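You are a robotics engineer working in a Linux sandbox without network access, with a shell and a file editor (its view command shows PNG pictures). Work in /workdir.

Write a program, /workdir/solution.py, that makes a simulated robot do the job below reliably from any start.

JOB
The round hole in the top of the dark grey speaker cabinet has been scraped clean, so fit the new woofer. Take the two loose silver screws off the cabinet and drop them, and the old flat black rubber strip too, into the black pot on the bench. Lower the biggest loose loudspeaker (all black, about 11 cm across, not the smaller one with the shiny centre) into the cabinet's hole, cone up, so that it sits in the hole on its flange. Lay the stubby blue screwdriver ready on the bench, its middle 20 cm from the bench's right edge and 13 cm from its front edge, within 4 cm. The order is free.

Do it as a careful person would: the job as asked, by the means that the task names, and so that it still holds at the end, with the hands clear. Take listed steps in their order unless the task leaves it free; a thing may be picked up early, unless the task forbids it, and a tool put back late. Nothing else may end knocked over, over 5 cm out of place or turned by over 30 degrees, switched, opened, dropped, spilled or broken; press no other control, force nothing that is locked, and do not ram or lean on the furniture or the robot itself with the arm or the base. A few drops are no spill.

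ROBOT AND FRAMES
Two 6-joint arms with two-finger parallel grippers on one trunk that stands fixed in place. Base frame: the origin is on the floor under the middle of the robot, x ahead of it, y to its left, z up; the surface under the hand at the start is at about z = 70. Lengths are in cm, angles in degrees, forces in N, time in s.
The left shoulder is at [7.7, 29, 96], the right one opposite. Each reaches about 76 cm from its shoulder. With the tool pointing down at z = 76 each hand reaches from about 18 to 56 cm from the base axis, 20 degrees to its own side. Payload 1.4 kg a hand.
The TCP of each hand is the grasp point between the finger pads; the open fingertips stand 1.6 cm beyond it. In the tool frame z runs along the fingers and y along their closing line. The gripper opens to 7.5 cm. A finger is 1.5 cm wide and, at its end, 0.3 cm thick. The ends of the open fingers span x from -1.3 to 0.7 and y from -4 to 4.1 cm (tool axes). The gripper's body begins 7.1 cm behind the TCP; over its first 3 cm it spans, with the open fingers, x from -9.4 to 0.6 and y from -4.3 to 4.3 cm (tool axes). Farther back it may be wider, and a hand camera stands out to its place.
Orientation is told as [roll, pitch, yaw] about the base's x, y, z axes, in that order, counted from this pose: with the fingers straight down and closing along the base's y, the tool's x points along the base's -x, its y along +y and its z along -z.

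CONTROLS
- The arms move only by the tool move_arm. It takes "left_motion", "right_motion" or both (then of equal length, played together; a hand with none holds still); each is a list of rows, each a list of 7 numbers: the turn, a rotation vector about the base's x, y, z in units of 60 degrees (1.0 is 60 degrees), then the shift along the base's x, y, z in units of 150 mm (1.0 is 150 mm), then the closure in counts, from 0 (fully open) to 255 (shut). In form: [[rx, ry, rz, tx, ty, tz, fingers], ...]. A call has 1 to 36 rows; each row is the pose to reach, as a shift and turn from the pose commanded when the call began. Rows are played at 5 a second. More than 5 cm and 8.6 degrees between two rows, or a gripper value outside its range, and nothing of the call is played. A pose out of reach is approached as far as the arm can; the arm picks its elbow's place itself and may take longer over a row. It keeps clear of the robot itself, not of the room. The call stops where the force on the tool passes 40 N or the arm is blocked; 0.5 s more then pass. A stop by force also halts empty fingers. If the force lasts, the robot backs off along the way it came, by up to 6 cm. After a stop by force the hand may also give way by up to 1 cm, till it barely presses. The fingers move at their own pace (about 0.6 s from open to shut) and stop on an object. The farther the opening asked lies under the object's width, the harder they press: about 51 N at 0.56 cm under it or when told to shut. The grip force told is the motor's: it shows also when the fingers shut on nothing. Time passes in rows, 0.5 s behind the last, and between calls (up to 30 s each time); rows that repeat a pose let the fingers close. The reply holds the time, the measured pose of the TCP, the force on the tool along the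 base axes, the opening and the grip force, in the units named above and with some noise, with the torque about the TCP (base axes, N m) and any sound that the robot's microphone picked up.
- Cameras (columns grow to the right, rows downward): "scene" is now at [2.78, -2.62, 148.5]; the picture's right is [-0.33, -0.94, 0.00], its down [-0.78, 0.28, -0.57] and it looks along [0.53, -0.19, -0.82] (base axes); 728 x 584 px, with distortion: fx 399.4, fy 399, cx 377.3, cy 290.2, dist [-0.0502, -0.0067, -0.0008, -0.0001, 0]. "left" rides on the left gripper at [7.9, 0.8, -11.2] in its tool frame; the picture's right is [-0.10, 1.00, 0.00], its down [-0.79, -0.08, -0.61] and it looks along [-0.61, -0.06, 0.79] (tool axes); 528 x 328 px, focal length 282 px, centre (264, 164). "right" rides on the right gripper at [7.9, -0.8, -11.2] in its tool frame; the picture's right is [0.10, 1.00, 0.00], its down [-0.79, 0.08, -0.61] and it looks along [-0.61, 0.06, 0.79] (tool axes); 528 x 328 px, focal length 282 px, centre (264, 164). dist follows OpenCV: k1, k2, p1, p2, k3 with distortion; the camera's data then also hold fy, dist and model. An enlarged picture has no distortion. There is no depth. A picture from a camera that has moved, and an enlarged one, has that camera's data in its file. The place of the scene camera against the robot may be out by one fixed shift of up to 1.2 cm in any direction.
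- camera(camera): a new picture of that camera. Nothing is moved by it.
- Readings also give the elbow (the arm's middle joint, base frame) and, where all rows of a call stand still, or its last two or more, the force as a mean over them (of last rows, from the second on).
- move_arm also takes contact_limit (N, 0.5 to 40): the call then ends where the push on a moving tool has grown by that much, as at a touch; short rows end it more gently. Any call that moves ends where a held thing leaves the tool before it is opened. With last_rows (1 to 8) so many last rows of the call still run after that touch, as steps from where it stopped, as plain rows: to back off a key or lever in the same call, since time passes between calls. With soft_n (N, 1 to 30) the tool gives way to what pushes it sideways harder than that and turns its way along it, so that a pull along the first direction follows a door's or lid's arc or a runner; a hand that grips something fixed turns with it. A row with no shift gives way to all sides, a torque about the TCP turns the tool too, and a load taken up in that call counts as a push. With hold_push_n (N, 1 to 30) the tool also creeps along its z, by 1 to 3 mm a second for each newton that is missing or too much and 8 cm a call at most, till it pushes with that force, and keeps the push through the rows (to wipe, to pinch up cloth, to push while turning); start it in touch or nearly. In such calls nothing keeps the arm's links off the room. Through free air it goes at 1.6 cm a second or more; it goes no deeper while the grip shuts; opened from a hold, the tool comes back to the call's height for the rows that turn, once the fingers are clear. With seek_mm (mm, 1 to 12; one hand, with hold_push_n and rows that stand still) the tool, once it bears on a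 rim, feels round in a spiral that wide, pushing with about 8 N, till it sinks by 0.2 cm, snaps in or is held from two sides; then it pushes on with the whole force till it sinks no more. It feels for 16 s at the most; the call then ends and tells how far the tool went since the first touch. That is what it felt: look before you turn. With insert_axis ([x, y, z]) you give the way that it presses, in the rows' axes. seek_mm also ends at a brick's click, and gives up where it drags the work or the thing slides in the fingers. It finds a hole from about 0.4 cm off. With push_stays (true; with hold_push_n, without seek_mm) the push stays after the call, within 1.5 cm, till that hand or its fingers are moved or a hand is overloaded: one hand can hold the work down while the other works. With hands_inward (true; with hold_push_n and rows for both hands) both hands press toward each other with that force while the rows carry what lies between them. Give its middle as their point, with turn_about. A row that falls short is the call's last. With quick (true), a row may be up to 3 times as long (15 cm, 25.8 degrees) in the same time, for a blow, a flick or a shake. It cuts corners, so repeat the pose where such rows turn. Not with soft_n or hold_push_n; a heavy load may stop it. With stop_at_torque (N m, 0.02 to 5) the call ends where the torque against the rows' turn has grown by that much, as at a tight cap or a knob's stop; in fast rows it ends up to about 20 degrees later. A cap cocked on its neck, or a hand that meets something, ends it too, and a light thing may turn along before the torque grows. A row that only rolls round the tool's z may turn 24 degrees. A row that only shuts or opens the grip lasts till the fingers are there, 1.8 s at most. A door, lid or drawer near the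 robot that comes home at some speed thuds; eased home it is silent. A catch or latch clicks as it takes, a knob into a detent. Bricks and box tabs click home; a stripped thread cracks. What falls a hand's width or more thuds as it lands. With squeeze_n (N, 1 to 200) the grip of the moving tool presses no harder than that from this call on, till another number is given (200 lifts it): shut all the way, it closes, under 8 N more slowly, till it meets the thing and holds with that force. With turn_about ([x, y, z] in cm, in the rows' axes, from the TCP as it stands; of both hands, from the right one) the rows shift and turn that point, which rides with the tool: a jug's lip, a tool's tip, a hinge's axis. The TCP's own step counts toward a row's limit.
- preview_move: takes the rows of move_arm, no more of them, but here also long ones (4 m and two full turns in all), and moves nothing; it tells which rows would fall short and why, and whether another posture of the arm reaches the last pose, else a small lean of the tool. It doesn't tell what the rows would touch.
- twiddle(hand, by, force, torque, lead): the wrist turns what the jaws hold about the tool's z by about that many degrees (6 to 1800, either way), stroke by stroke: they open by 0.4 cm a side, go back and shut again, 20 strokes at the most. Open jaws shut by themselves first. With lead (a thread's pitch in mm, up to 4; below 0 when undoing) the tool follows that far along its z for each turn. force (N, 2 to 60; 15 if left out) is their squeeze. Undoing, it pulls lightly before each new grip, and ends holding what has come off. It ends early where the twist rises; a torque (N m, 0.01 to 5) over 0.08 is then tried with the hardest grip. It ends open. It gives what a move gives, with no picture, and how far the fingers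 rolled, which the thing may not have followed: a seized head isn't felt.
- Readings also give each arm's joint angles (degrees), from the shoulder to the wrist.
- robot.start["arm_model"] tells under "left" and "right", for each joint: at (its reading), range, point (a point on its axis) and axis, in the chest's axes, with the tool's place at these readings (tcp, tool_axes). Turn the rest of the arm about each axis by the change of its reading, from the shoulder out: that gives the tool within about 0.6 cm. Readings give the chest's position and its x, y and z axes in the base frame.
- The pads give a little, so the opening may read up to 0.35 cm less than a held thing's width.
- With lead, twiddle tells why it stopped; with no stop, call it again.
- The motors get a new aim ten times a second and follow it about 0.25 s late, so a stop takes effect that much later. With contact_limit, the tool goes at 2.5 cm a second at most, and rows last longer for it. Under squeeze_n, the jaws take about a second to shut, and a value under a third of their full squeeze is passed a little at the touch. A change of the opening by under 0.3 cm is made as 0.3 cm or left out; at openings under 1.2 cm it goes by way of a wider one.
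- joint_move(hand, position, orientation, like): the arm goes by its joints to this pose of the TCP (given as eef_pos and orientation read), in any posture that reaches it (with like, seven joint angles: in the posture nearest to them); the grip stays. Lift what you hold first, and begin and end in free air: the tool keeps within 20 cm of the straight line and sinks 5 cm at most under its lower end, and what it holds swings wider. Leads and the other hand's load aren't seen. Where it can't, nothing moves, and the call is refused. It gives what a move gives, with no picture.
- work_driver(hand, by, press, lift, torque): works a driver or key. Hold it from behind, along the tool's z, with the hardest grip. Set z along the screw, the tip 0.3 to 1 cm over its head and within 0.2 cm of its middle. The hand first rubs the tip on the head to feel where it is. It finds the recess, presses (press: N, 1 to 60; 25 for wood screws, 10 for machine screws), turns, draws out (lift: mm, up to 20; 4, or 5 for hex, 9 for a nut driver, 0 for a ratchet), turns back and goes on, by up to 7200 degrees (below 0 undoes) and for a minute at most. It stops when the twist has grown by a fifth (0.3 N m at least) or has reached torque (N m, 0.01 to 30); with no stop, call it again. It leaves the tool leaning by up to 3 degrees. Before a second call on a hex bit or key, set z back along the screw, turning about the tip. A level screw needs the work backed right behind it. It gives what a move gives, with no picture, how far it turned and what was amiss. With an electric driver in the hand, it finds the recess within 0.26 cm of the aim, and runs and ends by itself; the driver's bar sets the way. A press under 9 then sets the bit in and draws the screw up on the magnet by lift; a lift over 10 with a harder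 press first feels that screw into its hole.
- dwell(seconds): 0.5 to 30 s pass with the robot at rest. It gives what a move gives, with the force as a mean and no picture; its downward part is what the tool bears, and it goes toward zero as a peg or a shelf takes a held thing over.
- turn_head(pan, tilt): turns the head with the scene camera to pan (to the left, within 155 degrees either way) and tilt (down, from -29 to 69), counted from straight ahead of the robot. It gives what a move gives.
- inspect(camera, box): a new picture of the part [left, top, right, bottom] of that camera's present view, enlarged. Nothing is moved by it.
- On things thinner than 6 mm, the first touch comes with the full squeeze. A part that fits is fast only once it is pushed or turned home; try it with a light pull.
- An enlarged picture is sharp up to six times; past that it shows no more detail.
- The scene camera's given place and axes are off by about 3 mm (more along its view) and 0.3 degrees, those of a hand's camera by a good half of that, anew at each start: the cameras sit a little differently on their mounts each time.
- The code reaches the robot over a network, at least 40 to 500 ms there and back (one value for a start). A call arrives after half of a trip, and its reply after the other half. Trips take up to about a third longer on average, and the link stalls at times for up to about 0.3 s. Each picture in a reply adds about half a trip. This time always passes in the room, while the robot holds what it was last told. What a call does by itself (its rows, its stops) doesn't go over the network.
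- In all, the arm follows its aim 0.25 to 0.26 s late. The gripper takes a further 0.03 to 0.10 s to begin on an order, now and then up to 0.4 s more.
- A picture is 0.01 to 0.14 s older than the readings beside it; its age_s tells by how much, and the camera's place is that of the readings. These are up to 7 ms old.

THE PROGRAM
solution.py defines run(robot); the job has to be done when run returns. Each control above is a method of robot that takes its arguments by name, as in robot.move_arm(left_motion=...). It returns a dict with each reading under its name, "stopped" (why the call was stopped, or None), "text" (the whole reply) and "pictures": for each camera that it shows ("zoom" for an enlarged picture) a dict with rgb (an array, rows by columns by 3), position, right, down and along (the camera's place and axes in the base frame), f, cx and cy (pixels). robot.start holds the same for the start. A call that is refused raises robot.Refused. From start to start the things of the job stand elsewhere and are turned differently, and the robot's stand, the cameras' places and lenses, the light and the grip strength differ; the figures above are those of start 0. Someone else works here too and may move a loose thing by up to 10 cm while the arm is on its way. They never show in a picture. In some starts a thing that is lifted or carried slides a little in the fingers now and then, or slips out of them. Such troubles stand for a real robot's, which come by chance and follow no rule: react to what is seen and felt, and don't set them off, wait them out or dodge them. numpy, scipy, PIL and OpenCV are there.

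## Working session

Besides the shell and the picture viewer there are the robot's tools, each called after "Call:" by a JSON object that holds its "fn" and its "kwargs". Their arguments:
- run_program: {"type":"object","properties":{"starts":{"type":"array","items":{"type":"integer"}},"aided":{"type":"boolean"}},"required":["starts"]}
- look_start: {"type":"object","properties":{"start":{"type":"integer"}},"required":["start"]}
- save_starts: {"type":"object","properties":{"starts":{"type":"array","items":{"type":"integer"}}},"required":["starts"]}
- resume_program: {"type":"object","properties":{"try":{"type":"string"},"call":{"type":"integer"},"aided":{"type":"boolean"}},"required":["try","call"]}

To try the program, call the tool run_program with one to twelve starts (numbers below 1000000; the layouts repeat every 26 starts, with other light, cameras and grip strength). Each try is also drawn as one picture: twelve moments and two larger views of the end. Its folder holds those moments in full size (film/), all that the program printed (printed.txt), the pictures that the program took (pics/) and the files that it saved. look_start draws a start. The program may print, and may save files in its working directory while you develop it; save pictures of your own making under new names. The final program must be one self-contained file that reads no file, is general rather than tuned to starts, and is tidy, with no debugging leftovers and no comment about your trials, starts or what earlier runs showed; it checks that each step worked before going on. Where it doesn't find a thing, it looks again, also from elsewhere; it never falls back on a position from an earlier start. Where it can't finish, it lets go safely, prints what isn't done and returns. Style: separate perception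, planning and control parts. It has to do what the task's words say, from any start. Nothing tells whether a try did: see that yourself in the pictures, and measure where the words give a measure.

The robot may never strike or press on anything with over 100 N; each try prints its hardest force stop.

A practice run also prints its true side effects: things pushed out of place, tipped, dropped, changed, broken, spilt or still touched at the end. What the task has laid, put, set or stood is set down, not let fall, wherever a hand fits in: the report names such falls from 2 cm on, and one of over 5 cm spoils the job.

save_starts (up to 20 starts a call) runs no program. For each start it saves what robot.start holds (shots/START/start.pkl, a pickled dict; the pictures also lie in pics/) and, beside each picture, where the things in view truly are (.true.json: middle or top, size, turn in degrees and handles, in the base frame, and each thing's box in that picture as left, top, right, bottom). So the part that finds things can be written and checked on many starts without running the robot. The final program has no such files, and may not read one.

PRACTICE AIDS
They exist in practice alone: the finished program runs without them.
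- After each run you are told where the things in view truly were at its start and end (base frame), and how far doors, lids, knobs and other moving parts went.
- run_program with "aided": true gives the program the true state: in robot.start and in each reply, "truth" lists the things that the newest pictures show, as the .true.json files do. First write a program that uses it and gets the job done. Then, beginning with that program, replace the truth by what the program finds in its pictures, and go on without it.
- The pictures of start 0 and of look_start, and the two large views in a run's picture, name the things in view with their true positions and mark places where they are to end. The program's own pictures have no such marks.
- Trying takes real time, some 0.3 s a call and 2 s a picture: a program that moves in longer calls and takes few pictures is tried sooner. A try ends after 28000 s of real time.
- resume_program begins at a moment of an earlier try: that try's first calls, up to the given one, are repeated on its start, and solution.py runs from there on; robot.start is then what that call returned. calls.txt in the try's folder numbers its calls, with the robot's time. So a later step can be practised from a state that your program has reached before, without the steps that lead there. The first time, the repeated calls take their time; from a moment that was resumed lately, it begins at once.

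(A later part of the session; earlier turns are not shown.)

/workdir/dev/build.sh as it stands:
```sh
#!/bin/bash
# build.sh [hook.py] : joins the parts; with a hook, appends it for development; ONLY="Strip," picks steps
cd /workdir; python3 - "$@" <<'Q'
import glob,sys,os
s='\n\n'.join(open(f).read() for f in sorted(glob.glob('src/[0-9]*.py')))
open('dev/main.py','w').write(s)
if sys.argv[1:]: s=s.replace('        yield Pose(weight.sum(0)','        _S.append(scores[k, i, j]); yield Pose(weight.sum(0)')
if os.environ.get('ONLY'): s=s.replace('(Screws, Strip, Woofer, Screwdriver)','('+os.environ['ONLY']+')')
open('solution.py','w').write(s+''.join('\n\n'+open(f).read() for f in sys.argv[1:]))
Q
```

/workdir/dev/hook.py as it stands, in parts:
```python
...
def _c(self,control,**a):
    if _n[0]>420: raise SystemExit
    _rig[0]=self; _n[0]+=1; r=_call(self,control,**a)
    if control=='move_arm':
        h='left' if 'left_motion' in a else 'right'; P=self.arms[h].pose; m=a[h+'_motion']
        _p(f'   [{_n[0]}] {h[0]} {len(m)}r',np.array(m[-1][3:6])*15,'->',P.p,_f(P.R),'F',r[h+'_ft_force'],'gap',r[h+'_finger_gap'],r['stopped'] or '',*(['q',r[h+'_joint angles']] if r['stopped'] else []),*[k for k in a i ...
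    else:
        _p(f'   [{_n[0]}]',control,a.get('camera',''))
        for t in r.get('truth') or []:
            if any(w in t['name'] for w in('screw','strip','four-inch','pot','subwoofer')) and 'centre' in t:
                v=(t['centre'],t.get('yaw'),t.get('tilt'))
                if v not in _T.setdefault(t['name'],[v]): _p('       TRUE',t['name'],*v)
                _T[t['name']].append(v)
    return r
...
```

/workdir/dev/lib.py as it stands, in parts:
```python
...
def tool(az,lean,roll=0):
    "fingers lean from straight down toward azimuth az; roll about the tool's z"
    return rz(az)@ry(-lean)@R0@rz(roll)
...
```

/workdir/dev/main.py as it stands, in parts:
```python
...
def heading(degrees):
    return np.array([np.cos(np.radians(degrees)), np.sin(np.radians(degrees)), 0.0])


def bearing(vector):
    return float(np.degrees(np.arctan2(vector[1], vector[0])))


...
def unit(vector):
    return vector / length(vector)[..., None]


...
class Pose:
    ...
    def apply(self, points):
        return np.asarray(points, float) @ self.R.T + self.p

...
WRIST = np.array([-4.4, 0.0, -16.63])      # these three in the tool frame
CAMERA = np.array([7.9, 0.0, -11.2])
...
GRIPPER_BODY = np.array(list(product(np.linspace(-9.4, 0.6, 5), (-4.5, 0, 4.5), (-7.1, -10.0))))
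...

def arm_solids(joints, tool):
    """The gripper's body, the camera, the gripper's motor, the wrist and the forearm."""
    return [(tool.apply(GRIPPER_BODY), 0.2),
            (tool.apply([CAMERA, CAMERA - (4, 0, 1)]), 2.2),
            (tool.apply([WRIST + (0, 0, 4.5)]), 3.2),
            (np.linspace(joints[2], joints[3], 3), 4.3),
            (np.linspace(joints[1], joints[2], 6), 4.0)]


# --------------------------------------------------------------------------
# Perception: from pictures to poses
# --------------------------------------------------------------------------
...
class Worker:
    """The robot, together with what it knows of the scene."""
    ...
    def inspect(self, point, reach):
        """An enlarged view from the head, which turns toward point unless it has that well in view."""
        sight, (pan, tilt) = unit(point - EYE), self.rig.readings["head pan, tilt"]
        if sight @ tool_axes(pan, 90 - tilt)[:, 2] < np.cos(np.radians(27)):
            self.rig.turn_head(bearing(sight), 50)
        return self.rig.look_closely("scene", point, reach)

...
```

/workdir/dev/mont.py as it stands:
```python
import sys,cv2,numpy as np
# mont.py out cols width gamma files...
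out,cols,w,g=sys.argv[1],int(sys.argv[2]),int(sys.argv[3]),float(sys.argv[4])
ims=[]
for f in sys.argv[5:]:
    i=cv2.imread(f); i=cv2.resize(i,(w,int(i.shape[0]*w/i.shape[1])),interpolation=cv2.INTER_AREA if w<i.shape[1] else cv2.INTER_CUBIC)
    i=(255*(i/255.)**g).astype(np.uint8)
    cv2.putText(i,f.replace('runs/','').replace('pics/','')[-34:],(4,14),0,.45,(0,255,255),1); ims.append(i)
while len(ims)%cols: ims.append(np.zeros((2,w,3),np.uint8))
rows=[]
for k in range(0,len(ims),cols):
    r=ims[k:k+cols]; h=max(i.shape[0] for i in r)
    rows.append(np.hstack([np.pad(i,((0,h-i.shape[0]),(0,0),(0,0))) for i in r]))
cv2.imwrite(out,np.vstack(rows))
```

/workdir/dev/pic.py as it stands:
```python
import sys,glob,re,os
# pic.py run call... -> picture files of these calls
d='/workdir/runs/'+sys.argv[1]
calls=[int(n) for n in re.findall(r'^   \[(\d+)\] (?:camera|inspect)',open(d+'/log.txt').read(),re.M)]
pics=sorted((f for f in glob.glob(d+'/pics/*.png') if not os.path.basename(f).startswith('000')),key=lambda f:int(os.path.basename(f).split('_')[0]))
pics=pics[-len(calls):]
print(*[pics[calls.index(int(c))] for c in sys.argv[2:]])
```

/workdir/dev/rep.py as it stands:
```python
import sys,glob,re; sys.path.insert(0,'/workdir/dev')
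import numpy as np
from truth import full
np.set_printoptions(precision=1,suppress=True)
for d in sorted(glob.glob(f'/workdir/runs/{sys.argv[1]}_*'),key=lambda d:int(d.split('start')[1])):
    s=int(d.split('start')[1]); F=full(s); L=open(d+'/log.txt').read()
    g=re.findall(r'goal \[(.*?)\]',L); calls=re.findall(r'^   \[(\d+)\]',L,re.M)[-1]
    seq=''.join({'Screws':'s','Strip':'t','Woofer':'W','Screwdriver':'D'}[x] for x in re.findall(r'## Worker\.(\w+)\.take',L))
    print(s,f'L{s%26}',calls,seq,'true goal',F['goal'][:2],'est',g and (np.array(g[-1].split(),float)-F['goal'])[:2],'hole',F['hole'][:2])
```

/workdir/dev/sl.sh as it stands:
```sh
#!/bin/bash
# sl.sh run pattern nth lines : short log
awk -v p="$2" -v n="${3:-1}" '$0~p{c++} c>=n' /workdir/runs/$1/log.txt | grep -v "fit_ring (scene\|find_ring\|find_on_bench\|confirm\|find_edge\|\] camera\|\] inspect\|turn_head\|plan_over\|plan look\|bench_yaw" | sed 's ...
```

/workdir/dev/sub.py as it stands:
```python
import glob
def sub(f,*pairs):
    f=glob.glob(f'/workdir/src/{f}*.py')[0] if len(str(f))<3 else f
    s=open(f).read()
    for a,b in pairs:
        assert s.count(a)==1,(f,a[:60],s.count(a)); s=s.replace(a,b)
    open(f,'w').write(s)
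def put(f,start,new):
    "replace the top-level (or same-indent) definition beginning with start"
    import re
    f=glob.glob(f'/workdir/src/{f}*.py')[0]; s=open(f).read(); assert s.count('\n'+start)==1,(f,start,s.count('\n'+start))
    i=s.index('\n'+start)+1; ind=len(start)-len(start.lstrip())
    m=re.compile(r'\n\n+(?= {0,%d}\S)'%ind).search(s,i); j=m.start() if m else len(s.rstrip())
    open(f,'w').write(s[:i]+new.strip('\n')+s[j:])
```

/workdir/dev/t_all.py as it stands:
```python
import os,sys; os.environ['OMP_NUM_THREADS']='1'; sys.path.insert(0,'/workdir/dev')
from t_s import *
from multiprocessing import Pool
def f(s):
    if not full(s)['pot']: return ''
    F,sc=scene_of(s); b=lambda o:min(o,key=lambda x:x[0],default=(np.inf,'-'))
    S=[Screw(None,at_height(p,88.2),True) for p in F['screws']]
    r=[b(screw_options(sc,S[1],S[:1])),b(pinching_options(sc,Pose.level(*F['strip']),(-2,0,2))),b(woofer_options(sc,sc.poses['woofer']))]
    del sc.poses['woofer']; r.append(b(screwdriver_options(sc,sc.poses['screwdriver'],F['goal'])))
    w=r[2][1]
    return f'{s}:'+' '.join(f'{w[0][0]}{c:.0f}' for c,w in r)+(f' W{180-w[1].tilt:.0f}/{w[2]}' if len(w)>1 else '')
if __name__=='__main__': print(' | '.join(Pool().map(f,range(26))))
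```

View /tmp/m.png

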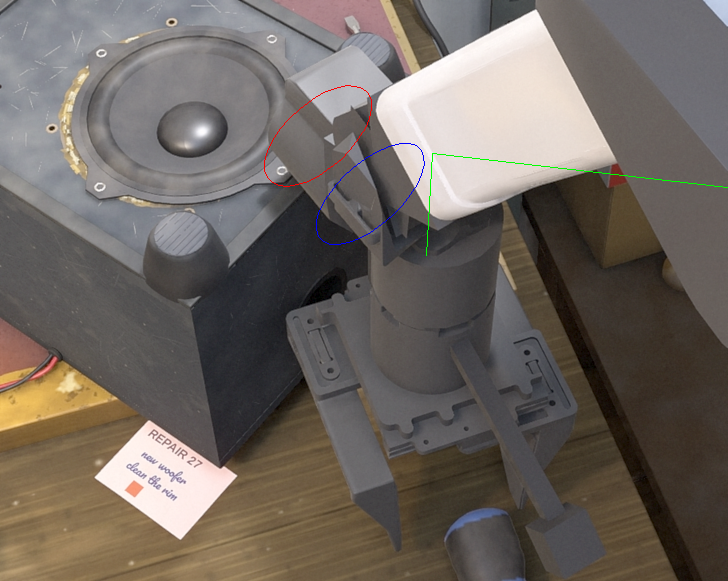

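```bash
cd /workdir && python3 - <<'E'
import sys; sys.path.insert(0,'dev')
from sub import *
put(1,'def arm_solids(','''
def arm_solids(joints, tool):
    """The gripper's body, the camera, the gripper's motor, the wrist, the wrist's motor and the forearm."""
    outward = np.cross(unit(joints[3] - joints[2]), heading(bearing(joints[3] - joints[0]) + 90))
    return [(tool.apply(GRIPPER_BODY), 0.2),
            (tool.apply([CAMERA, CAMERA - (4, 0, 1)]), 2.2),
            (tool.apply([WRIST + (0, 0, 4.5)]), 3.2),
            (np.linspace(joints[2], joints[3], 3), 4.3),
            (joints[3] + np.outer((4, 7.5), outward), 3.9),
            (np.linspace(joints[1], joints[2], 6), 4.0)]
''')
sub('/workdir/dev/hook.py',("if 'sound' in l.lower()","if 'sound' in l.lower() or 'leant' in l or 'out of reach' in l"))
E
bash dev/build.sh dev/hook.py; time python3 dev/t_all.py; grep -h "sound" runs/040_*/log.txt | sed 's/.*sound/sound/' | sort | uniq -c
```

```text
0:l10 l7 l11 r4 W55/30 | 1:l9 l7 l7 r4 W65/0 | 2:r8 r6 l40 r9 W80/-30 | 3:l10 l7 l5 r4 W70/10 | 4:l11 l6 l10 r4 W55/10 | 5:l11 l6 l6 r4 W70/-10 | 6:l10 l11 l8 r4 W75/-30 | 7:l9 l14 l11 r4 W55/20 | 8:l10 l6 l5 r4 W70/0 | 9:l10 l8 r11 r4 W55/20 | 10:l11 l6 l7 r4 W65/20 | 11:l10 l9 l8 r4 W70/30 | 12:l11 l7 r7 r4 W70/20 | 13:l11 l6 l7 r4 W65/-10 | 14:l10 l6 l8 r4 W70/30 | 15:l11 l7 l8 r4 W60/-20 | 16:l9 l8 r12 r5 W55/20 | 17:l11 l8 l10 r4 W75/30 | 18:l11 l7 l5 r4 W70/0 | 19:l11 l9 l10 r4 W50/0 | 20:l10 l8 l7 r4 W60/0 | 21:l10 l6 l6 r4 W70/-10 |  | 23:l10 l6 l12 r4 W55/30 | 24:l11 l6 l9 r4 W55/0 | 25:l10 l6 l9 r4 W60/10
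real	2m53.743s
user	5m22.922s
sys	0m0.156s
```

Call:
{"fn": "run_program", "kwargs": {"starts": [147,148,149,150,151,152,153,154,155], "aided": true}}

```text
start 147: the program ran to its end; ended at 340 s after 157 calls; force stops 0; side effects: none; picture: runs/042_start147/film.png
truly, at the start (base frame, cm): black rubber strip middle [38.3, 22.8, 70.1], turned -24.0 degrees; black pot top [45.9, 11.5, 70.4], turned 87.0 degrees; new four-inch woofer middle [32.4, 8.4, 72.4], turned -173.0 degrees; stubby screwdriver middle [46.0, -12.2, 71.6], turned 76.0 degrees; repair bench top top [61.5, 39.8, 70.0], turned -90.0 degrees; low black pot middle [45.9, 11.5, 74.3], turned 87.0 degrees; iron socket switch middle [27.2, -5.0, 61.1], turned to -12.0 degrees (shut -12.0, open 12.0); pink repair ticket middle [59.0, 1.2, 70.1], its own corners [[60.1, 4.8, 70.0], [55.3, 1.3, 70.0], [57.9, -2.4, 70.0], [62.7, 1.1, 70.0]], 100% lying open; right bench drawer middle [42.5, 23.0, 59.7], slid to 0.0 (shut 0.0, open 28.0)
truly, at the end (base frame, cm): black rubber strip middle [46.6, 11.2, 70.5], turned -13.0 degrees; black pot top [46.2, 10.7, 70.4], turned 88.0 degrees; old screw middle [48.4, 9.3, 70.6], turned 157.0 degrees; new four-inch woofer middle [68.5, -3.3, 84.8], turned -128.0 degrees; stubby screwdriver middle [39.8, -2.6, 71.6], turned 76.0 degrees; repair bench top top [61.5, 39.8, 70.0], turned -90.0 degrees
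truly, parts that move: iron socket switch turns from -12 (shut) to 12 (open) degrees: -12 at the start, -12 to -12 on the way, -12 at the end; right bench drawer slides from 0 (shut) to 280 (open) mm: 0 at the start, 0 to 0 on the way, 0 at the end; radio volume knob turns from 0 (shut) to 270 (open) degrees: 0 at the start, 0 to 0 on the way, 0 at the end; radio tuning knob turns from 0 (shut) to 270 (open) degrees: 0 at the start, 0 to 0 on the way, 0 at the end; radio tone knob turns from 0 (shut) to 270 (open) degrees: 0 at the start, 0 to 0 on the way, 0 at the end

start 148: the program ran to its end; ended at 341 s after 160 calls; force stops 0; side effects: none; picture: runs/042_start148/film.png
truly, at the start (base frame, cm): black rubber strip middle [39.0, 20.6, 70.1], turned -139.0 degrees; new four-inch woofer middle [46.7, 2.2, 72.4], turned 74.0 degrees; stubby screwdriver middle [44.5, -13.7, 71.6], turned 107.0 degrees; repair bench top top [61.5, 39.8, 70.0], turned -90.0 degrees; low black pot middle [54.8, 24.8, 74.3], turned -12.0 degrees; iron socket switch middle [27.2, -5.0, 61.1], turned to -12.0 degrees (shut -12.0, open 12.0); right bench drawer middle [42.5, 23.0, 59.7], slid to 0.0 (shut 0.0, open 28.0)
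truly, at the end (base frame, cm): black rubber strip middle [55.2, 24.9, 70.5], turned 2.0 degrees; new four-inch woofer middle [68.6, -3.3, 84.8], turned 76.0 degrees; stubby screwdriver middle [40.7, -2.6, 71.6], turned 115.0 degrees; repair bench top top [61.5, 39.8, 70.0], turned -90.0 degrees
truly, parts that move: iron socket switch turns from -12 (shut) to 12 (open) degrees: -12 at the start, -12 to -12 on the way, -12 at the end; right bench drawer slides from 0 (shut) to 280 (open) mm: 0 at the start, 0 to 0 on the way, 0 at the end; lighter key slides from 0 (shut) to 4 (open) mm: -0 at the start, -0 to -0 on the way, -0 at the end; radio volume knob turns from 0 (shut) to 270 (open) degrees: 0 at the start, 0 to 0 on the way, 0 at the end; radio tuning knob turns from 0 (shut) to 270 (open) degrees: 0 at the start, 0 to 0 on the way, 0 at the end; radio tone knob turns from 0 (shut) to 270 (open) degrees: 0 at the start, 0 to 0 on the way, 0 at the end; left bench drawer slides from 0 (shut) to 280 (open) mm: 0 at the start, 0 to 0 on the way, 0 at the end

start 149: the program ran to its end; ended at 451 s after 224 calls; force stops 0; side effects: none; picture: runs/042_start149/film.png
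truly, at the start (base frame, cm): black rubber strip middle [37.5, 22.0, 70.1], turned 170.0 degrees; new four-inch woofer middle [34.9, 3.4, 72.4], turned 104.0 degrees; round woofer hole top [68.8, -3.7, 82.3], turned -54.0 degrees; stubby screwdriver middle [44.1, -11.8, 71.6], turned 157.0 degrees; low black pot middle [50.6, 25.3, 74.3], turned -59.0 degrees; iron socket switch middle [27.2, -5.0, 61.1], turned to -12.0 degrees (shut -12.0, open 12.0); right bench drawer middle [42.5, 23.0, 59.7], slid to 0.0 (shut 0.0, open 28.0); pink repair ticket middle [59.0, 1.2, 70.1], its own corners [[60.1, 4.8, 70.0], [55.3, 1.2, 70.0], [57.9, -2.4, 70.0], [62.7, 1.1, 70.0]], 100% lying open
truly, at the end (base frame, cm): black rubber strip middle [52.4, 24.8, 71.1], turned 173.0 degrees; new four-inch woofer middle [68.4, -3.4, 84.8], turned 158.0 degrees; stubby screwdriver middle [38.7, -2.7, 71.6], turned 161.0 degrees; repair bench top top [61.5, 39.8, 70.0], turned -90.0 degrees
truly, parts that move: iron socket switch turns from -12 (shut) to 12 (open) degrees: -12 at the start, -12 to -12 on the way, -12 at the end; right bench drawer slides from 0 (shut) to 280 (open) mm: 0 at the start, 0 to 0 on the way, 0 at the end; lighter key slides from 0 (shut) to 4 (open) mm: -0 at the start, -0 to -0 on the way, -0 at the end; radio volume knob turns from 0 (shut) to 270 (open) degrees: 0 at the start, 0 to 0 on the way, 0 at the end; radio tuning knob turns from 0 (shut) to 270 (open) degrees: 0 at the start, 0 to 0 on the way, 0 at the end; radio tone knob turns from 0 (shut) to 270 (open) degrees: 0 at the start, 0 to 0 on the way, 0 at the end
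strip: the fingers shut to 0.0 cm
strip: the fingers shut to 0.0 cm
strip: the fingers shut to 0.0 cm
woofer: it does not go down into the hole

start 150: the program ran to its end; ended at 405 s after 185 calls; force stops 0; side effects: none; picture: runs/042_start150/film.png
truly, at the start (base frame, cm): black rubber strip middle [33.3, 3.0, 70.1], turned -105.0 degrees; new four-inch woofer middle [43.1, -0.6, 72.4], turned -94.0 degrees; round woofer hole top [63.8, -3.7, 82.3], turned -54.0 degrees; stubby screwdriver middle [44.4, -13.1, 71.6], turned 21.0 degrees; repair bench top top [56.5, 39.8, 70.0], turned -90.0 degrees; low black pot middle [48.9, 20.5, 74.3], turned -6.0 degrees; iron socket switch middle [22.2, -5.0, 61.1], turned to -12.0 degrees (shut -12.0, open 12.0); pink repair ticket middle [54.0, 1.2, 70.1], its own corners [[55.1, 4.8, 70.0], [50.3, 1.3, 70.0], [52.9, -2.4, 70.0], [57.7, 1.1, 70.0]], 100% lying open
truly, at the end (base frame, cm): black rubber strip middle [49.3, 20.5, 70.9], turned -19.0 degrees; new four-inch woofer middle [63.7, -3.4, 84.8], turned -105.0 degrees; stubby screwdriver middle [33.3, -3.0, 71.6], turned 51.0 degrees; repair bench top top [56.5, 39.8, 70.0], turned -90.0 degrees
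truly, parts that move: iron socket switch turns from -12 (shut) to 12 (open) degrees: -12 at the start, -12 to -12 on the way, -12 at the end; right bench drawer slides from 0 (shut) to 280 (open) mm: 0 at the start, 0 to 0 on the way, 0 at the end; radio volume knob turns from 0 (shut) to 270 (open) degrees: 0 at the start, 0 to 0 on the way, 0 at the end; radio tuning knob turns from 0 (shut) to 270 (open) degrees: 0 at the start, 0 to 0 on the way, 0 at the end; radio tone knob turns from 0 (shut) to 270 (open) degrees: 0 at the start, 0 to 0 on the way, 0 at the end

start 151: the program ran to its end; ended at 465 s after 186 calls; force stops 0; side effects: none; picture: runs/042_start151/film.png
truly, at the start (base frame, cm): black rubber strip middle [34.7, 22.8, 70.1], turned 72.0 degrees; new four-inch woofer middle [41.1, 0.4, 72.4], turned -103.0 degrees; round woofer hole top [63.8, -3.7, 82.3], turned -54.0 degrees; stubby screwdriver middle [39.8, -14.8, 71.6], turned -99.0 degrees; low black pot middle [48.7, 29.8, 74.3], turned 72.0 degrees; pink repair ticket middle [54.0, 1.2, 70.1], its own corners [[55.1, 4.8, 70.0], [50.3, 1.2, 70.0], [52.9, -2.4, 70.0], [57.7, 1.1, 70.0]], 100% lying open; terminal tag middle [61.4, 26.8, 75.1], turned -40.0 degrees
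truly, at the end (base frame, cm): black rubber strip middle [49.2, 28.9, 70.9], turned -168.0 degrees; old screw middle [51.0, 30.6, 70.6], turned -68.0 degrees; new four-inch woofer middle [63.6, -3.3, 84.8], turned -106.0 degrees; stubby screwdriver middle [35.0, -3.1, 71.6], turned -95.0 degrees; repair bench top top [56.5, 39.8, 70.0], turned -90.0 degrees
truly, parts that move: lighter key slides from 0 (shut) to 4 (open) mm: -0 at the start, -0 to -0 on the way, -0 at the end; radio volume knob turns from 0 (shut) to 270 (open) degrees: 0 at the start, 0 to 0 on the way, 0 at the end; radio tuning knob turns from 0 (shut) to 270 (open) degrees: 0 at the start, 0 to 0 on the way, 0 at the end; radio tone knob turns from 0 (shut) to 270 (open) degrees: 0 at the start, 0 to 0 on the way, 0 at the end; right bench drawer slides from 0 (shut) to 280 (open) mm: 0 at the start, 0 to 0 on the way, 0 at the end; iron socket switch turns from -12 (shut) to 12 (open) degrees: -12 at the start, -12 to -12 on the way, -12 at the end

start 152: the program ran to its end; ended at 385 s after 181 calls; force stops 0; side effects: none; picture: runs/042_start152/film.png
truly, at the start (base frame, cm): black rubber strip middle [38.1, 24.4, 70.1], turned -167.0 degrees; new four-inch woofer middle [32.0, -8.0, 72.4], turned -152.0 degrees; round woofer hole top [68.8, -8.7, 82.3], turned -54.0 degrees; stubby screwdriver middle [47.1, -17.6, 71.6], turned 162.0 degrees; low black pot middle [53.3, 22.3, 74.3], turned -138.0 degrees; iron socket switch middle [27.2, -10.0, 61.1], turned to -12.0 degrees (shut -12.0, open 12.0); pink repair ticket middle [59.0, -3.8, 70.1], its own corners [[60.1, -0.2, 70.0], [55.3, -3.8, 70.0], [57.9, -7.4, 70.0], [62.7, -3.9, 70.0]],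 100% lying open; right bench drawer middle [42.5, 18.0, 59.7], slid to 0.0 (shut 0.0, open 28.0)
truly, at the end (base frame, cm): black rubber strip middle [53.9, 22.2, 71.1], turned 170.0 degrees; new four-inch woofer middle [68.5, -8.6, 84.8], turned -112.0 degrees; stubby screwdriver middle [39.5, -7.0, 71.6], turned 159.0 degrees; repair bench top top [61.5, 34.8, 70.0], turned -90.0 degrees
truly, parts that move: iron socket switch turns from -12 (shut) to 12 (open) degrees: -12 at the start, -12 to -12 on the way, -12 at the end; right bench drawer slides from 0 (shut) to 280 (open) mm: 0 at the start, 0 to 0 on the way, 0 at the end; radio volume knob turns from 0 (shut) to 270 (open) degrees: 0 at the start, 0 to 0 on the way, 0 at the end; radio tuning knob turns from 0 (shut) to 270 (open) degrees: 0 at the start, 0 to 0 on the way, 0 at the end; radio tone knob turns from 0 (shut) to 270 (open) degrees: 0 at the start, 0 to 0 on the way, 0 at the end
screw: the fingers shut to 0.0 cm

start 153: the program ran to its end; ended at 382 s after 191 calls; force stops 0; side effects: none; picture: runs/042_start153/film.png
truly, at the start (base frame, cm): black rubber strip middle [27.0, 7.0, 70.1], turned 60.0 degrees; new four-inch woofer middle [41.3, -2.9, 72.4], turned 145.0 degrees; round woofer hole top [63.8, -8.7, 82.3], turned -54.0 degrees; stubby screwdriver middle [42.7, -18.4, 71.6], turned 133.0 degrees; repair bench top top [56.5, 34.8, 70.0], turned -90.0 degrees; low black pot middle [48.9, 14.0, 74.3], turned -116.0 degrees; pink repair ticket middle [54.0, -3.8, 70.1], its own corners [[55.1, -0.2, 70.0], [50.3, -3.8, 70.0], [52.9, -7.4, 70.0], [57.7, -3.9, 70.0]], 100% lying open; subwoofer cabinet middle [65.7, -7.3, 80.8], turned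 -54.0 degrees; right bench drawer middle [37.5, 18.0, 59.7], slid to 0.0 (shut 0.0, open 28.0)
truly, at the end (base frame, cm): black rubber strip middle [50.2, 13.6, 72.7], turned -18.0 degrees; old screw middle [52.6, 13.3, 70.6], turned 143.0 degrees; new four-inch woofer middle [63.5, -8.9, 84.8], turned 53.0 degrees; stubby screwdriver middle [33.8, -6.8, 71.6], turned 121.0 degrees; repair bench top top [56.5, 34.8, 70.0], turned -90.0 degrees
truly, parts that move: right bench drawer slides from 0 (shut) to 280 (open) mm: 0 at the start, 0 to 0 on the way, 0 at the end; iron socket switch turns from -12 (shut) to 12 (open) degrees: -12 at the start, -12 to -12 on the way, -12 at the end; radio volume knob turns from 0 (shut) to 270 (open) degrees: 0 at the start, 0 to 0 on the way, 0 at the end; radio tone knob turns from 0 (shut) to 270 (open) degrees: 0 at the start, 0 to 0 on the way, 0 at the end; radio tuning knob turns from 0 (shut) to 270 (open) degrees: 0 at the start, 0 to 0 on the way, 0 at the end

start 154: the program ran to its end; ended at 491 s after 288 calls; force stops 0; side effects: none; picture: runs/042_start154/film.png
truly, at the start (base frame, cm): black rubber strip middle [42.7, 17.8, 70.1], turned 160.0 degrees; new four-inch woofer middle [31.9, 4.8, 72.4], turned -167.0 degrees; stubby screwdriver middle [47.2, -14.9, 71.6], turned -82.0 degrees; low black pot middle [51.8, 29.0, 74.3], turned 171.0 degrees; iron socket switch middle [27.2, -5.0, 61.1], turned to -12.0 degrees (shut -12.0, open 12.0); right bench drawer middle [42.5, 23.0, 59.7], slid to 0.0 (shut 0.0, open 28.0)
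truly, at the end (base frame, cm): black rubber strip middle [52.2, 29.0, 70.5], turned -171.0 degrees; old screw middle [77.3, 4.1, 87.1], turned -104.0 degrees; new four-inch woofer middle [68.4, -4.0, 84.8], turned -108.0 degrees; stubby screwdriver middle [39.6, -3.0, 71.6], turned -80.0 degrees; repair bench top top [61.5, 39.8, 70.0], turned -90.0 degrees
truly, parts that move: iron socket switch turns from -12 (shut) to 12 (open) degrees: -12 at the start, -12 to -12 on the way, -12 at the end; right bench drawer slides from 0 (shut) to 280 (open) mm: 0 at the start, 0 to 0 on the way, 0 at the end; lighter key slides from 0 (shut) to 4 (open) mm: -0 at the start, -0 to -0 on the way, -0 at the end; radio volume knob turns from 0 (shut) to 270 (open) degrees: 0 at the start, 0 to 0 on the way, 0 at the end; radio tuning knob turns from 0 (shut) to 270 (open) degrees: 0 at the start, 0 to 0 on the way, 0 at the end; radio tone knob turns from 0 (shut) to 270 (open) degrees: 0 at the start, 0 to 0 on the way, 0 at the end; radio mode slider slides from 0 (shut) to 12 (open) mm: 0 at the start, 0 to 0 on the way, 0 at the end
screw: the fingers shut to 0.0 cm
screw: the fingers shut to 0.0 cm
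screw: the fingers shut to 0.0 cm
screw: the fingers shut to 0.0 cm
screw: no way to reach it
screw: no way to reach it
screw: no way to reach it
screw: no way to reach it
screw: no way to reach it
screw: no way to reach it
screw: no way to reach it
screw: no way to reach it
screw: no way to reach it
screw: no way to reach it
screw: no way to reach it
screw: no way to reach it
screw: no way to reach it
screw: no way to reach it
screw: no way to reach it
screw: no way to reach it
Not done: both screws in the pot

start 155: the program ran to its end; ended at 407 s after 181 calls; force stops 0; side effects: none; picture: runs/042_start155/film.png
truly, at the start (base frame, cm): black rubber strip middle [28.6, 25.4, 70.1], turned -72.0 degrees; black pot top [43.3, 19.1, 70.4], turned 43.0 degrees; new four-inch woofer middle [41.7, 2.7, 72.4], turned 71.0 degrees; round woofer hole top [63.8, -3.7, 82.3], turned -54.0 degrees; stubby screwdriver middle [43.5, -15.1, 71.6], turned -73.0 degrees; repair bench top top [56.5, 39.8, 70.0], turned -90.0 degrees; low black pot middle [43.3, 19.1, 74.3], turned 43.0 degrees; iron socket switch middle [22.2, -5.0, 61.1], turned to -12.0 degrees (shut -12.0, open 12.0); pink repair ticket middle [54.0, 1.2, 70.1], its own corners [[55.1, 4.8, 70.0], [50.3, 1.2, 70.0], [52.9, -2.4, 70.0], [57.7, 1.1, 70.0]], 100% lying open; right bench drawer middle [37.5, 23.0, 59.7], slid to 0.0 (shut 0.0, open 28.0); amplifier board middle [60.6, 34.7, 76.6], turned -90.0 degrees
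truly, at the end (base frame, cm): black rubber strip middle [43.6, 19.2, 71.1], turned -177.0 degrees; black pot top [43.3, 19.1, 70.4], turned 43.0 degrees; new four-inch woofer middle [63.4, -3.6, 84.8], turned 62.0 degrees; stubby screwdriver middle [35.6, -2.2, 71.6], turned -42.0 degrees; repair bench top top [56.5, 39.8, 70.0], turned -90.0 degrees
truly, parts that move: iron socket switch turns from -12 (shut) to 12 (open) degrees: -12 at the start, -12 to -12 on the way, -12 at the end; right bench drawer slides from 0 (shut) to 280 (open) mm: 0 at the start, 0 to 0 on the way, 0 at the end; radio volume knob turns from 0 (shut) to 270 (open) degrees: 0 at the start, 0 to 0 on the way, 0 at the end; radio tuning knob turns from 0 (shut) to 270 (open) degrees: 0 at the start, 0 to 0 on the way, 0 at the end; iron heat dial turns from 0 (shut) to 240 (open) degrees: 140 at the start, 140 to 140 on the way, 140 at the end; radio tone knob turns from 0 (shut) to 270 (open) degrees: 0 at the start, 0 to 0 on the way, 0 at the end
```

```bash
cd /workdir && python3 dev/rep.py 042; grep -H "leant\|out of reach\|sound" runs/042_*/log.txt | sed 's/  */ /g; s/F \[.*gap//; s/runs.042_start//; s/.log.txt//' | cut -c1-230 | head -20
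```

```text
147 L17 157 sstWD true goal [39.  -2.2] est [-0.7 -0.7] hole [68.8 -3.7]
148 L18 160 sstWD true goal [39.  -2.2] est [0.8 0.6] hole [68.8 -3.7]
149 L19 224 ssttttWD true goal [39.  -2.2] est [ 0.3 -1.6] hole [68.8 -3.7]
150 L20 185 sstWD true goal [34.  -2.2] est [-0.3 -1. ] hole [63.8 -3.7]
151 L21 186 sstWD true goal [34.  -2.2] est [-0.7  0.4] hole [63.8 -3.7]
152 L22 181 ssstWD true goal [39.  -7.2] est [-1.3 -0.3] hole [68.8 -8.7]
153 L23 191 sstWD true goal [34.  -7.2] est [0.1 0.7] hole [63.8 -8.7]
154 L24 288 ssssssstWDssssssssssssss true goal [39.  -2.2] est [0.2 0.7] hole [68.8 -3.7]
155 L25 181 sstWD true goal [34.  -2.2] est [-0.6  1. ] hole [63.8 -3.7]
147: [23] l 4r [ 0.39 -0.26 1.65] -> [70.03 6.05 90.63] az-22/54  0.54 left hand out of reach, approached as far as the arm can: row 1 (row 1: the arm is stretched; short by 0.4 cm and 0.0 degrees)
152: [17] l 6r [-1.08 0.38 -3.65] -> [70.6 1.68 87.3 ] az-26/59  2.62 left hand out of reach, approached as far as the arm can: row 3 (row 3: the arm is stretched; short by 0.8 cm and 2.0 degrees)
152: [24] l 5r [ 0.74 -0.43 2.61] -> [69.89 2.08 87.93] az-26/57  0.55 left hand out of reach, approached as far as the arm can: row 2 (row 2: the arm is stretched; short by 1.0 cm and 1.0 degrees)
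```

```bash
cd /workdir && bash dev/sl.sh 042_start154 "Screws.take" 1 150 150 | grep -v "l 2r\|fit_woofer\|let_go" | awk '/IntoPot.put/{s=1} /Screws.done/{s=0} !s' | head -62; echo; bash dev/sl.sh 042_start152 "Screws.take" 1 18 150
```

```text
## Screws.take
 plan reach it (10.54 (left az-21/59))
 [11] l 36r [43.75 -46.8 -6.87] -> [58.56 5.53 97.64] az-20/45 F [-1.3, 1.2, -0.3] gap 2.58 
 fit_ring (left <[68.54 -2.94 87.24] y36 t0.0> 5.50) -> <[68.63 -3.52 87.57] y36 t2.6>
 [14] l 13r [9.52 0.64 -1.68] -> [67.75 5.77 95.89] az-20/59 F [-6.7, 2.9, -0.5] gap 2.58 
 sight_screw (left [70.15 5.03 88.81] 1.50) -> [70.3 5.42 88.87]
 [16] l 8r [0.32 0.49 -5.1] -> [68.46 6.1 91.62] az-20/60 F [3.4, -2.7, 2.3] gap 2.58 
 [17] l 3r [-0.24 0.1 -0.13] -> [68.12 6.28 90.62] az-21/59 F [2.3, -1.6, 0.1] gap 2.58 
 [18] l 3r [-0.08 -0.2 0.42] -> [68.11 6.2 90.65] az-21/59 F [-1.0, 0.7, -0.3] gap 2.58 
 [19] l 3r [-0. 0.02 0.46] -> [67.96 6.23 90.52] az-21/59 F [-0.6, 0.1, -1.6] gap 2.58 
 [20] l 3r [0.07 0.02 0.25] -> [68.02 6.31 90.69] az-21/59 F [-1.9, 1.2, -1.3] gap 2.58 
 [21] l 9r [1.45 -0.67 -2.95] -> [69.57 5.58 89.27] az-21/59 F [-7.9, 2.8, -0.2] gap 2.58 
 [22] l 3r [0.13 0.11 -0.04] -> [69.59 5.68 89.04] az-21/59 F [-6.3, 2.8, 0.5] gap 2.58 
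 [23] l 3r [0.1 -0.06 0.11] -> [69.8 5.59 89.11] az-21/59 F [-13.0, 5.2, -0.1] gap 2.58 
 [24] l 5r [0. 0. 0.] -> [69.86 5.6 89.21] az-20/59 F [-1.3, 0.7, 0.3] gap 0.53 squeeze_n
 [25] l 8r [0.02 -0.01 6.01] -> [69.81 5.6 93.18] az-20/58 F [-6.4, 2.4, -3.8] gap 0.53 
 [26] l 10r [-10.09 0.07 -0.22] -> [59.85 5.91 93.66] az-20/59 F [5.4, -1.9, -0.9] gap 0.53 
## Screws.done
 [35] l 25r [-35.98 23.09 16.42] -> [15.28 51.96 104.65] az69/23 F [0.9, 3.1, 1.7] gap 2.05 
 TRUE old screw [53.3, 32.2, 70.6] 24.0 80
 screws_on_cabinet (scene <[68.5 -2.94 87.28] y36 t0.0> SHINING_SCREW) -> (S[65.84 3.95 88.58])
## Screws.take
 plan reach it (9.58 (left az-24/50))
 [43] l 36r [42.08 -47.52 -6.61] -> [56.99 4.53 98.4] az-23/39 F [-3.3, 1.6, -0.8] gap 2.65 
 fit_ring (left <[68.5 -2.94 87.28] y36 t0.0> 5.50) -> <[68.65 -3.53 87.74] y36 t2.9>
 [45] l 12r [6.87 -0.63 -5.33] -> [63.88 3.44 93.43] az-23/50 F [-9.8, 4.4, -1.4] gap 2.65 
 sight_screw (left [65.58 3.02 88.85] 1.50) -> [65.78 3.47 88.85]
 [47] l 5r [0.11 0.81 -1.48] -> [64.07 4.26 91.09] az-23/50 F [4.5, -3.2, 1.3] gap 2.65 
 [48] l 9r [1.31 -0.62 -2.88] -> [65.09 3.9 89.11] az-23/49 F [-5.8, 2.0, 1.1] gap 2.65 
 [49] l 3r [0.14 -0.26 0.07] -> [65.14 3.87 89.14] az-23/50 F [-7.3, 3.3, 0.4] gap 2.65 
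 [50] l 3r [0.09 -0.27 0.05] -> [65.19 3.77 89.15] az-23/49 F [-8.7, 4.4, 1.6] gap 2.65 
 [51] l 3r [0.1 -0.07 -0.03] -> [65.19 3.73 89.15] az-23/49 F [-8.8, 3.5, 2.3] gap 2.65 
 [52] l 3r [0.1 0.04 -0.04] -> [65.3 3.86 89.17] az-23/50 F [-7.2, 4.0, 2.0] gap 2.65 
 [53] l 5r [0. 0. 0.] -> [65.91 3.6 89.2] az-24/51 F [-6.3, 2.9, 0.4] gap 0.0 squeeze_n
 !! Screws.take the fingers shut to 0.0 cm
 [55] l 8r [-0.03 0.01 5.18] -> [66.01 3.39 93.61] az-24/51 F [-2.2, 0.4, -1.2] gap 0.99 
## Screws.done
 [56] l 22r [-11.79 39.71 8.62] -> [54.46 43. 101.76] az16/39 F [3.8, 0.4, 0.2] gap 0.99 
 [57] l 22r [-39.42 8.75 1.83] -> [14.81 52. 104.05] az65/22 F [2.9, 1.9, 2.7] gap 0.99 
 TRUE old screw [67.4, 3.1, 87.1] 14.0 80
 screws_on_cabinet (scene <[68.56 -3.02 87.26] y36 t0.0> SHINING_SCREW) -> (S<[67.26 3.92 87.56] y-87 t0.0>)
 screws_on_cabinet (scene <[68.56 -3.02 87.26] y36 t0.0> SCREW_ON_PANEL) -> (S<[67.12 4.04 87.56] y-76 t0.0>)
## Screws.take
 plan reach it (11.91 (left az-53/59))
 [65] l 35r [45.75 -42.11 -6.8] -> [60.44 10.02 97.68] az-53/45 F [-4.6, 1.2, -1.8] gap 2.6 
 TRUE subwoofer cabinet [70.7, -2.4, 80.8] -54.0 0
 fit_ring (left <[68.56 -3.02 87.26] y36 t0.0> 5.50) -> <[68.93 -3.47 87.26] y36 t3.2>
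 [67] l 15r [5.45 -5.5 -8.83] -> [65.91 4.52 89.14] az-53/58 F [-3.9, 2.1, 1.3] gap 2.6 
 [68] l 3r [0.25 0.2 1.11] -> [66.18 4.54 89.52] az-53/59 F [-1.3, 0.9, 0.5] gap 2.6 
 [69] l 3r [-0.1 -0. 0.29] -> [66.16 4.49 89.55] az-53/59 F [-0.9, 0.1, 0.5] gap 2.6 
 [70] l 3r [-0.06 0.08 0.27] -> [66.01 4.52 89.26] az-53/59 F [6.4, -1.6, -0.5] gap 2.6 
 [71] l 3r [0.04 0.04 0.48] -> [65.97 4.69 89.23] az-53/58 F [-3.7, 1.4, -2.2] gap 2.6 
 [72] l 14r [0. 0. 0.] -> [66.45 4.28 88.85] az-53/61 F [1.5, 0.4, 3.6] gap 2.6 T
 [73] l 5r [0. 0. 0.] -> [66.4 4.14 88.75] az-53/62 F [-1.7, 0.0, 2.8] gap 0.0 squeeze_n
 !! Screws.take the fingers shut to 0.0 cm
 [75] l 8r [-0.04 0.01 4.96] -> [65.73 4.38 90.06] az-54/59 F [-6.7, 1.6, -2.8] gap 0.99 
 [76] l 5r [0.53 -0.11 2.6] -> [66.41 4.46 92.74] az-53/60 F [8.4, -2.6, -1.4] gap 0.99 
## Screws.done
 [77] l 36r [-51.67 47.44 11.22] -> [15.18 52.06 105.37] az70/23 F [1.1, 1.2, 1.6] gap 0.99 
 screws_on_cabinet (scene <[68.54 -3.02 87.27] y36 t0.0> SHINING_SCREW) -> (S<[67.24 3.92 87.57] y-89 t0.0>)
 screws_on_cabinet (scene <[68.54 -3.02 87.27] y36 t0.0> SCREW_ON_PANEL) -> (S<[67.11 4.02 87.57] y-77 t0.0>)
## Screws.take

## Screws.take
 plan reach it (10.57 (left az-26/59))
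 [10] l 2r [0. 0. 0.] -> [14.82 51.92 104.19] az69/22 F [0.0, -0.3, 0.0] gap 2.62 
 [11] l 36r [42.62 -51.94 -8.3] -> [57.39 0.24 96.08] az-26/45 F [-11.0, 7.4, -2.8] gap 2.62 
 fit_ring (left <[67. -9.33 85.88] y36 t0.0> 5.50) -> <[68.88 -8.08 85.68] y36 t4.0>
 [14] l 15r [11.78 2.35 -1.84] -> [69.05 2.29 94.51] az-27/59 F [0.2, -1.0, 1.8] gap 2.62 
 sight_screw (left [71.22 1.09 87.44] 1.50) -> None
 [16] l 9r [1.55 -0.53 -5.68] -> [71.92 1.19 93.72] az-26/67 F [-2.7, 0.7, 5.3] gap 2.62 
 [17] l 6r [-1.08 0.38 -3.65] -> [70.6 1.68 87.3] az-26/59 F [2.5, -2.3, -2.5] gap 2.62 left hand out of reach, approached as far as the arm can: row 
 [18] l 4r [-0.08 0.06 1.03] -> [70.01 1.95 87.02] az-26/57 F [3.7, -2.9, -1.3] gap 2.62 
 [19] l 4r [0.34 -0.11 1.22] -> [70.7 1.71 91.22] az-26/61 F [-3.1, 0.9, 1.5] gap 2.62 
 [20] l 4r [-0.14 0.05 -1.72] -> [69.62 2.11 85.44] az-26/55 F [1.5, -0.3, -1.1] gap 2.62 
 [21] l 14r [0. 0. 0.] -> [71.11 1.53 87.2] az-26/62 F [0.4, 0.2, 3.2] gap 2.62 T
 [22] l 5r [0. 0. 0.] -> [71.11 1.36 87.17] az-26/62 F [-4.3, 1.2, 4.1] gap 0.55 squeeze_n
 [23] l 8r [-0.21 0.09 3.35] -> [70.05 1.98 88.44] az-26/58 F [-5.1, 2.0, 2.7] gap 0.55 
 [24] l 5r [0.74 -0.43 2.61] -> [69.89 2.08 87.93] az-26/57 F [-2.9, -0.2, 1.4] gap 0.55 left hand out of reach, approached as far as the arm can: row
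 [25] l 6r [0.84 -0.55 3.09] -> [70.91 1.42 92.38] az-26/63 F [-0.5, 1.2, 2.3] gap 0.55 
 [26] l 10r [-10.02 -0.03 1.08] -> [60.57 1.75 90.4] az-26/60 F [5.4, -2.8, 0.1] gap 0.55 
```

```bash
cd /workdir && cat > dev/x5.py <<'E'
def run(robot):
    r=robot.inspect(camera='left',box=[150,70,380,213])
    print([ (t['centre'],t.get('tilt')) for t in r['truth'] if 'old screw' in t['name']])
    w=Worker(robot); w.inspect(np.array(robot.start['left_eef_pos']),6)
E
bash dev/build.sh dev/x5.py; sed -n '/^def sight_screw/,/^def [a-r]/p' src/2_perception.py
```

```text
def sight_screw(view, head, reach):
    """Where an upright screw's head is, seen from the side, if it is as far away as head; or None."""
    sight = unit(at_height(view.origin - head, 0))
    facing = Pose(head, np.c_[-UP, np.cross(UP, sight), sight])
    pose = next(match(view, SHINING_SCREW, facing, reach, yaws=np.array([-6.0, 0.0, 6.0])), None)
    return pose and pose.p
```

Call:
{"fn": "resume_program", "kwargs": {"try": "042_start154", "call": 52, "aided": true}}

```text
start 154: the program ran to its end; ended at 91 s after 3 calls; force stops 0; side effects: cabinet is still touched; picture: runs/043_start154/film.png
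truly, at the start (base frame, cm): black rubber strip middle [42.7, 17.8, 70.1], turned 160.0 degrees; new four-inch woofer middle [31.9, 4.8, 72.4], turned -167.0 degrees; stubby screwdriver middle [47.2, -14.9, 71.6], turned -82.0 degrees; low black pot middle [51.8, 29.0, 74.3], turned 171.0 degrees; iron socket switch middle [27.2, -5.0, 61.1], turned to -12.0 degrees (shut -12.0, open 12.0); right bench drawer middle [42.5, 23.0, 59.7], slid to 0.0 (shut 0.0, open 28.0)
truly, at the end (base frame, cm): black rubber strip middle [42.7, 17.8, 70.1], turned 160.0 degrees; new four-inch woofer middle [31.9, 4.8, 72.4], turned -167.0 degrees; round woofer hole top [68.8, -3.7, 82.3], turned -54.0 degrees; stubby screwdriver middle [47.2, -14.9, 71.6], turned -82.0 degrees; subwoofer cabinet middle [70.7, -2.3, 80.8], turned -54.0 degrees; red speaker wire middle [70.9, 10.4, 72.3]; black speaker wire middle [70.9, 10.8, 72.4]; pink repair ticket middle [59.0, 1.2, 70.1], its own corners [[60.1, 4.8, 70.0], [55.3, 1.3, 70.0], [57.9, -2.4, 70.0], [62.7, 1.1, 70.0]], 100% lying open; terminal tag middle [66.4, 26.8, 75.1], turned -40.0 degrees; three-inch woofer middle [69.9, 29.4, 76.7], turned -78.0 degrees; black flat screwdriver middle [78.3, -17.6, 72.9], turned -83.0 degrees; square speaker box middle [70.5, 30.3, 72.6], turned -90.0 degrees; low black pot middle [51.8, 29.0, 74.3], turned 171.0 degrees; amplifier board middle [65.6, 34.7, 76.6], turned -90.0 degrees; gas lighter middle [94.7, 11.1, 72.7], turned 133.0 degrees; timber block middle [94.8, 17.3, 73.7], turned -5.0 degrees
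truly, parts that move: iron socket switch turns from -12 (shut) to 12 (open) degrees: -12 at the start, -12 to -12 on the way, -12 at the end; right bench drawer slides from 0 (shut) to 280 (open) mm: 0 at the start, 0 to 0 on the way, 0 at the end
[([66.2, 3.2, 87.6], 0)]
```

```bash
cd /workdir && python3 dev/mont.py /tmp/m.png 2 700 0.8 $(ls runs/043_start154/pics/*zoom.png | tail -2) $(python3 dev/pic.py 042_start152 13 15)
```

```text
(no output)
```

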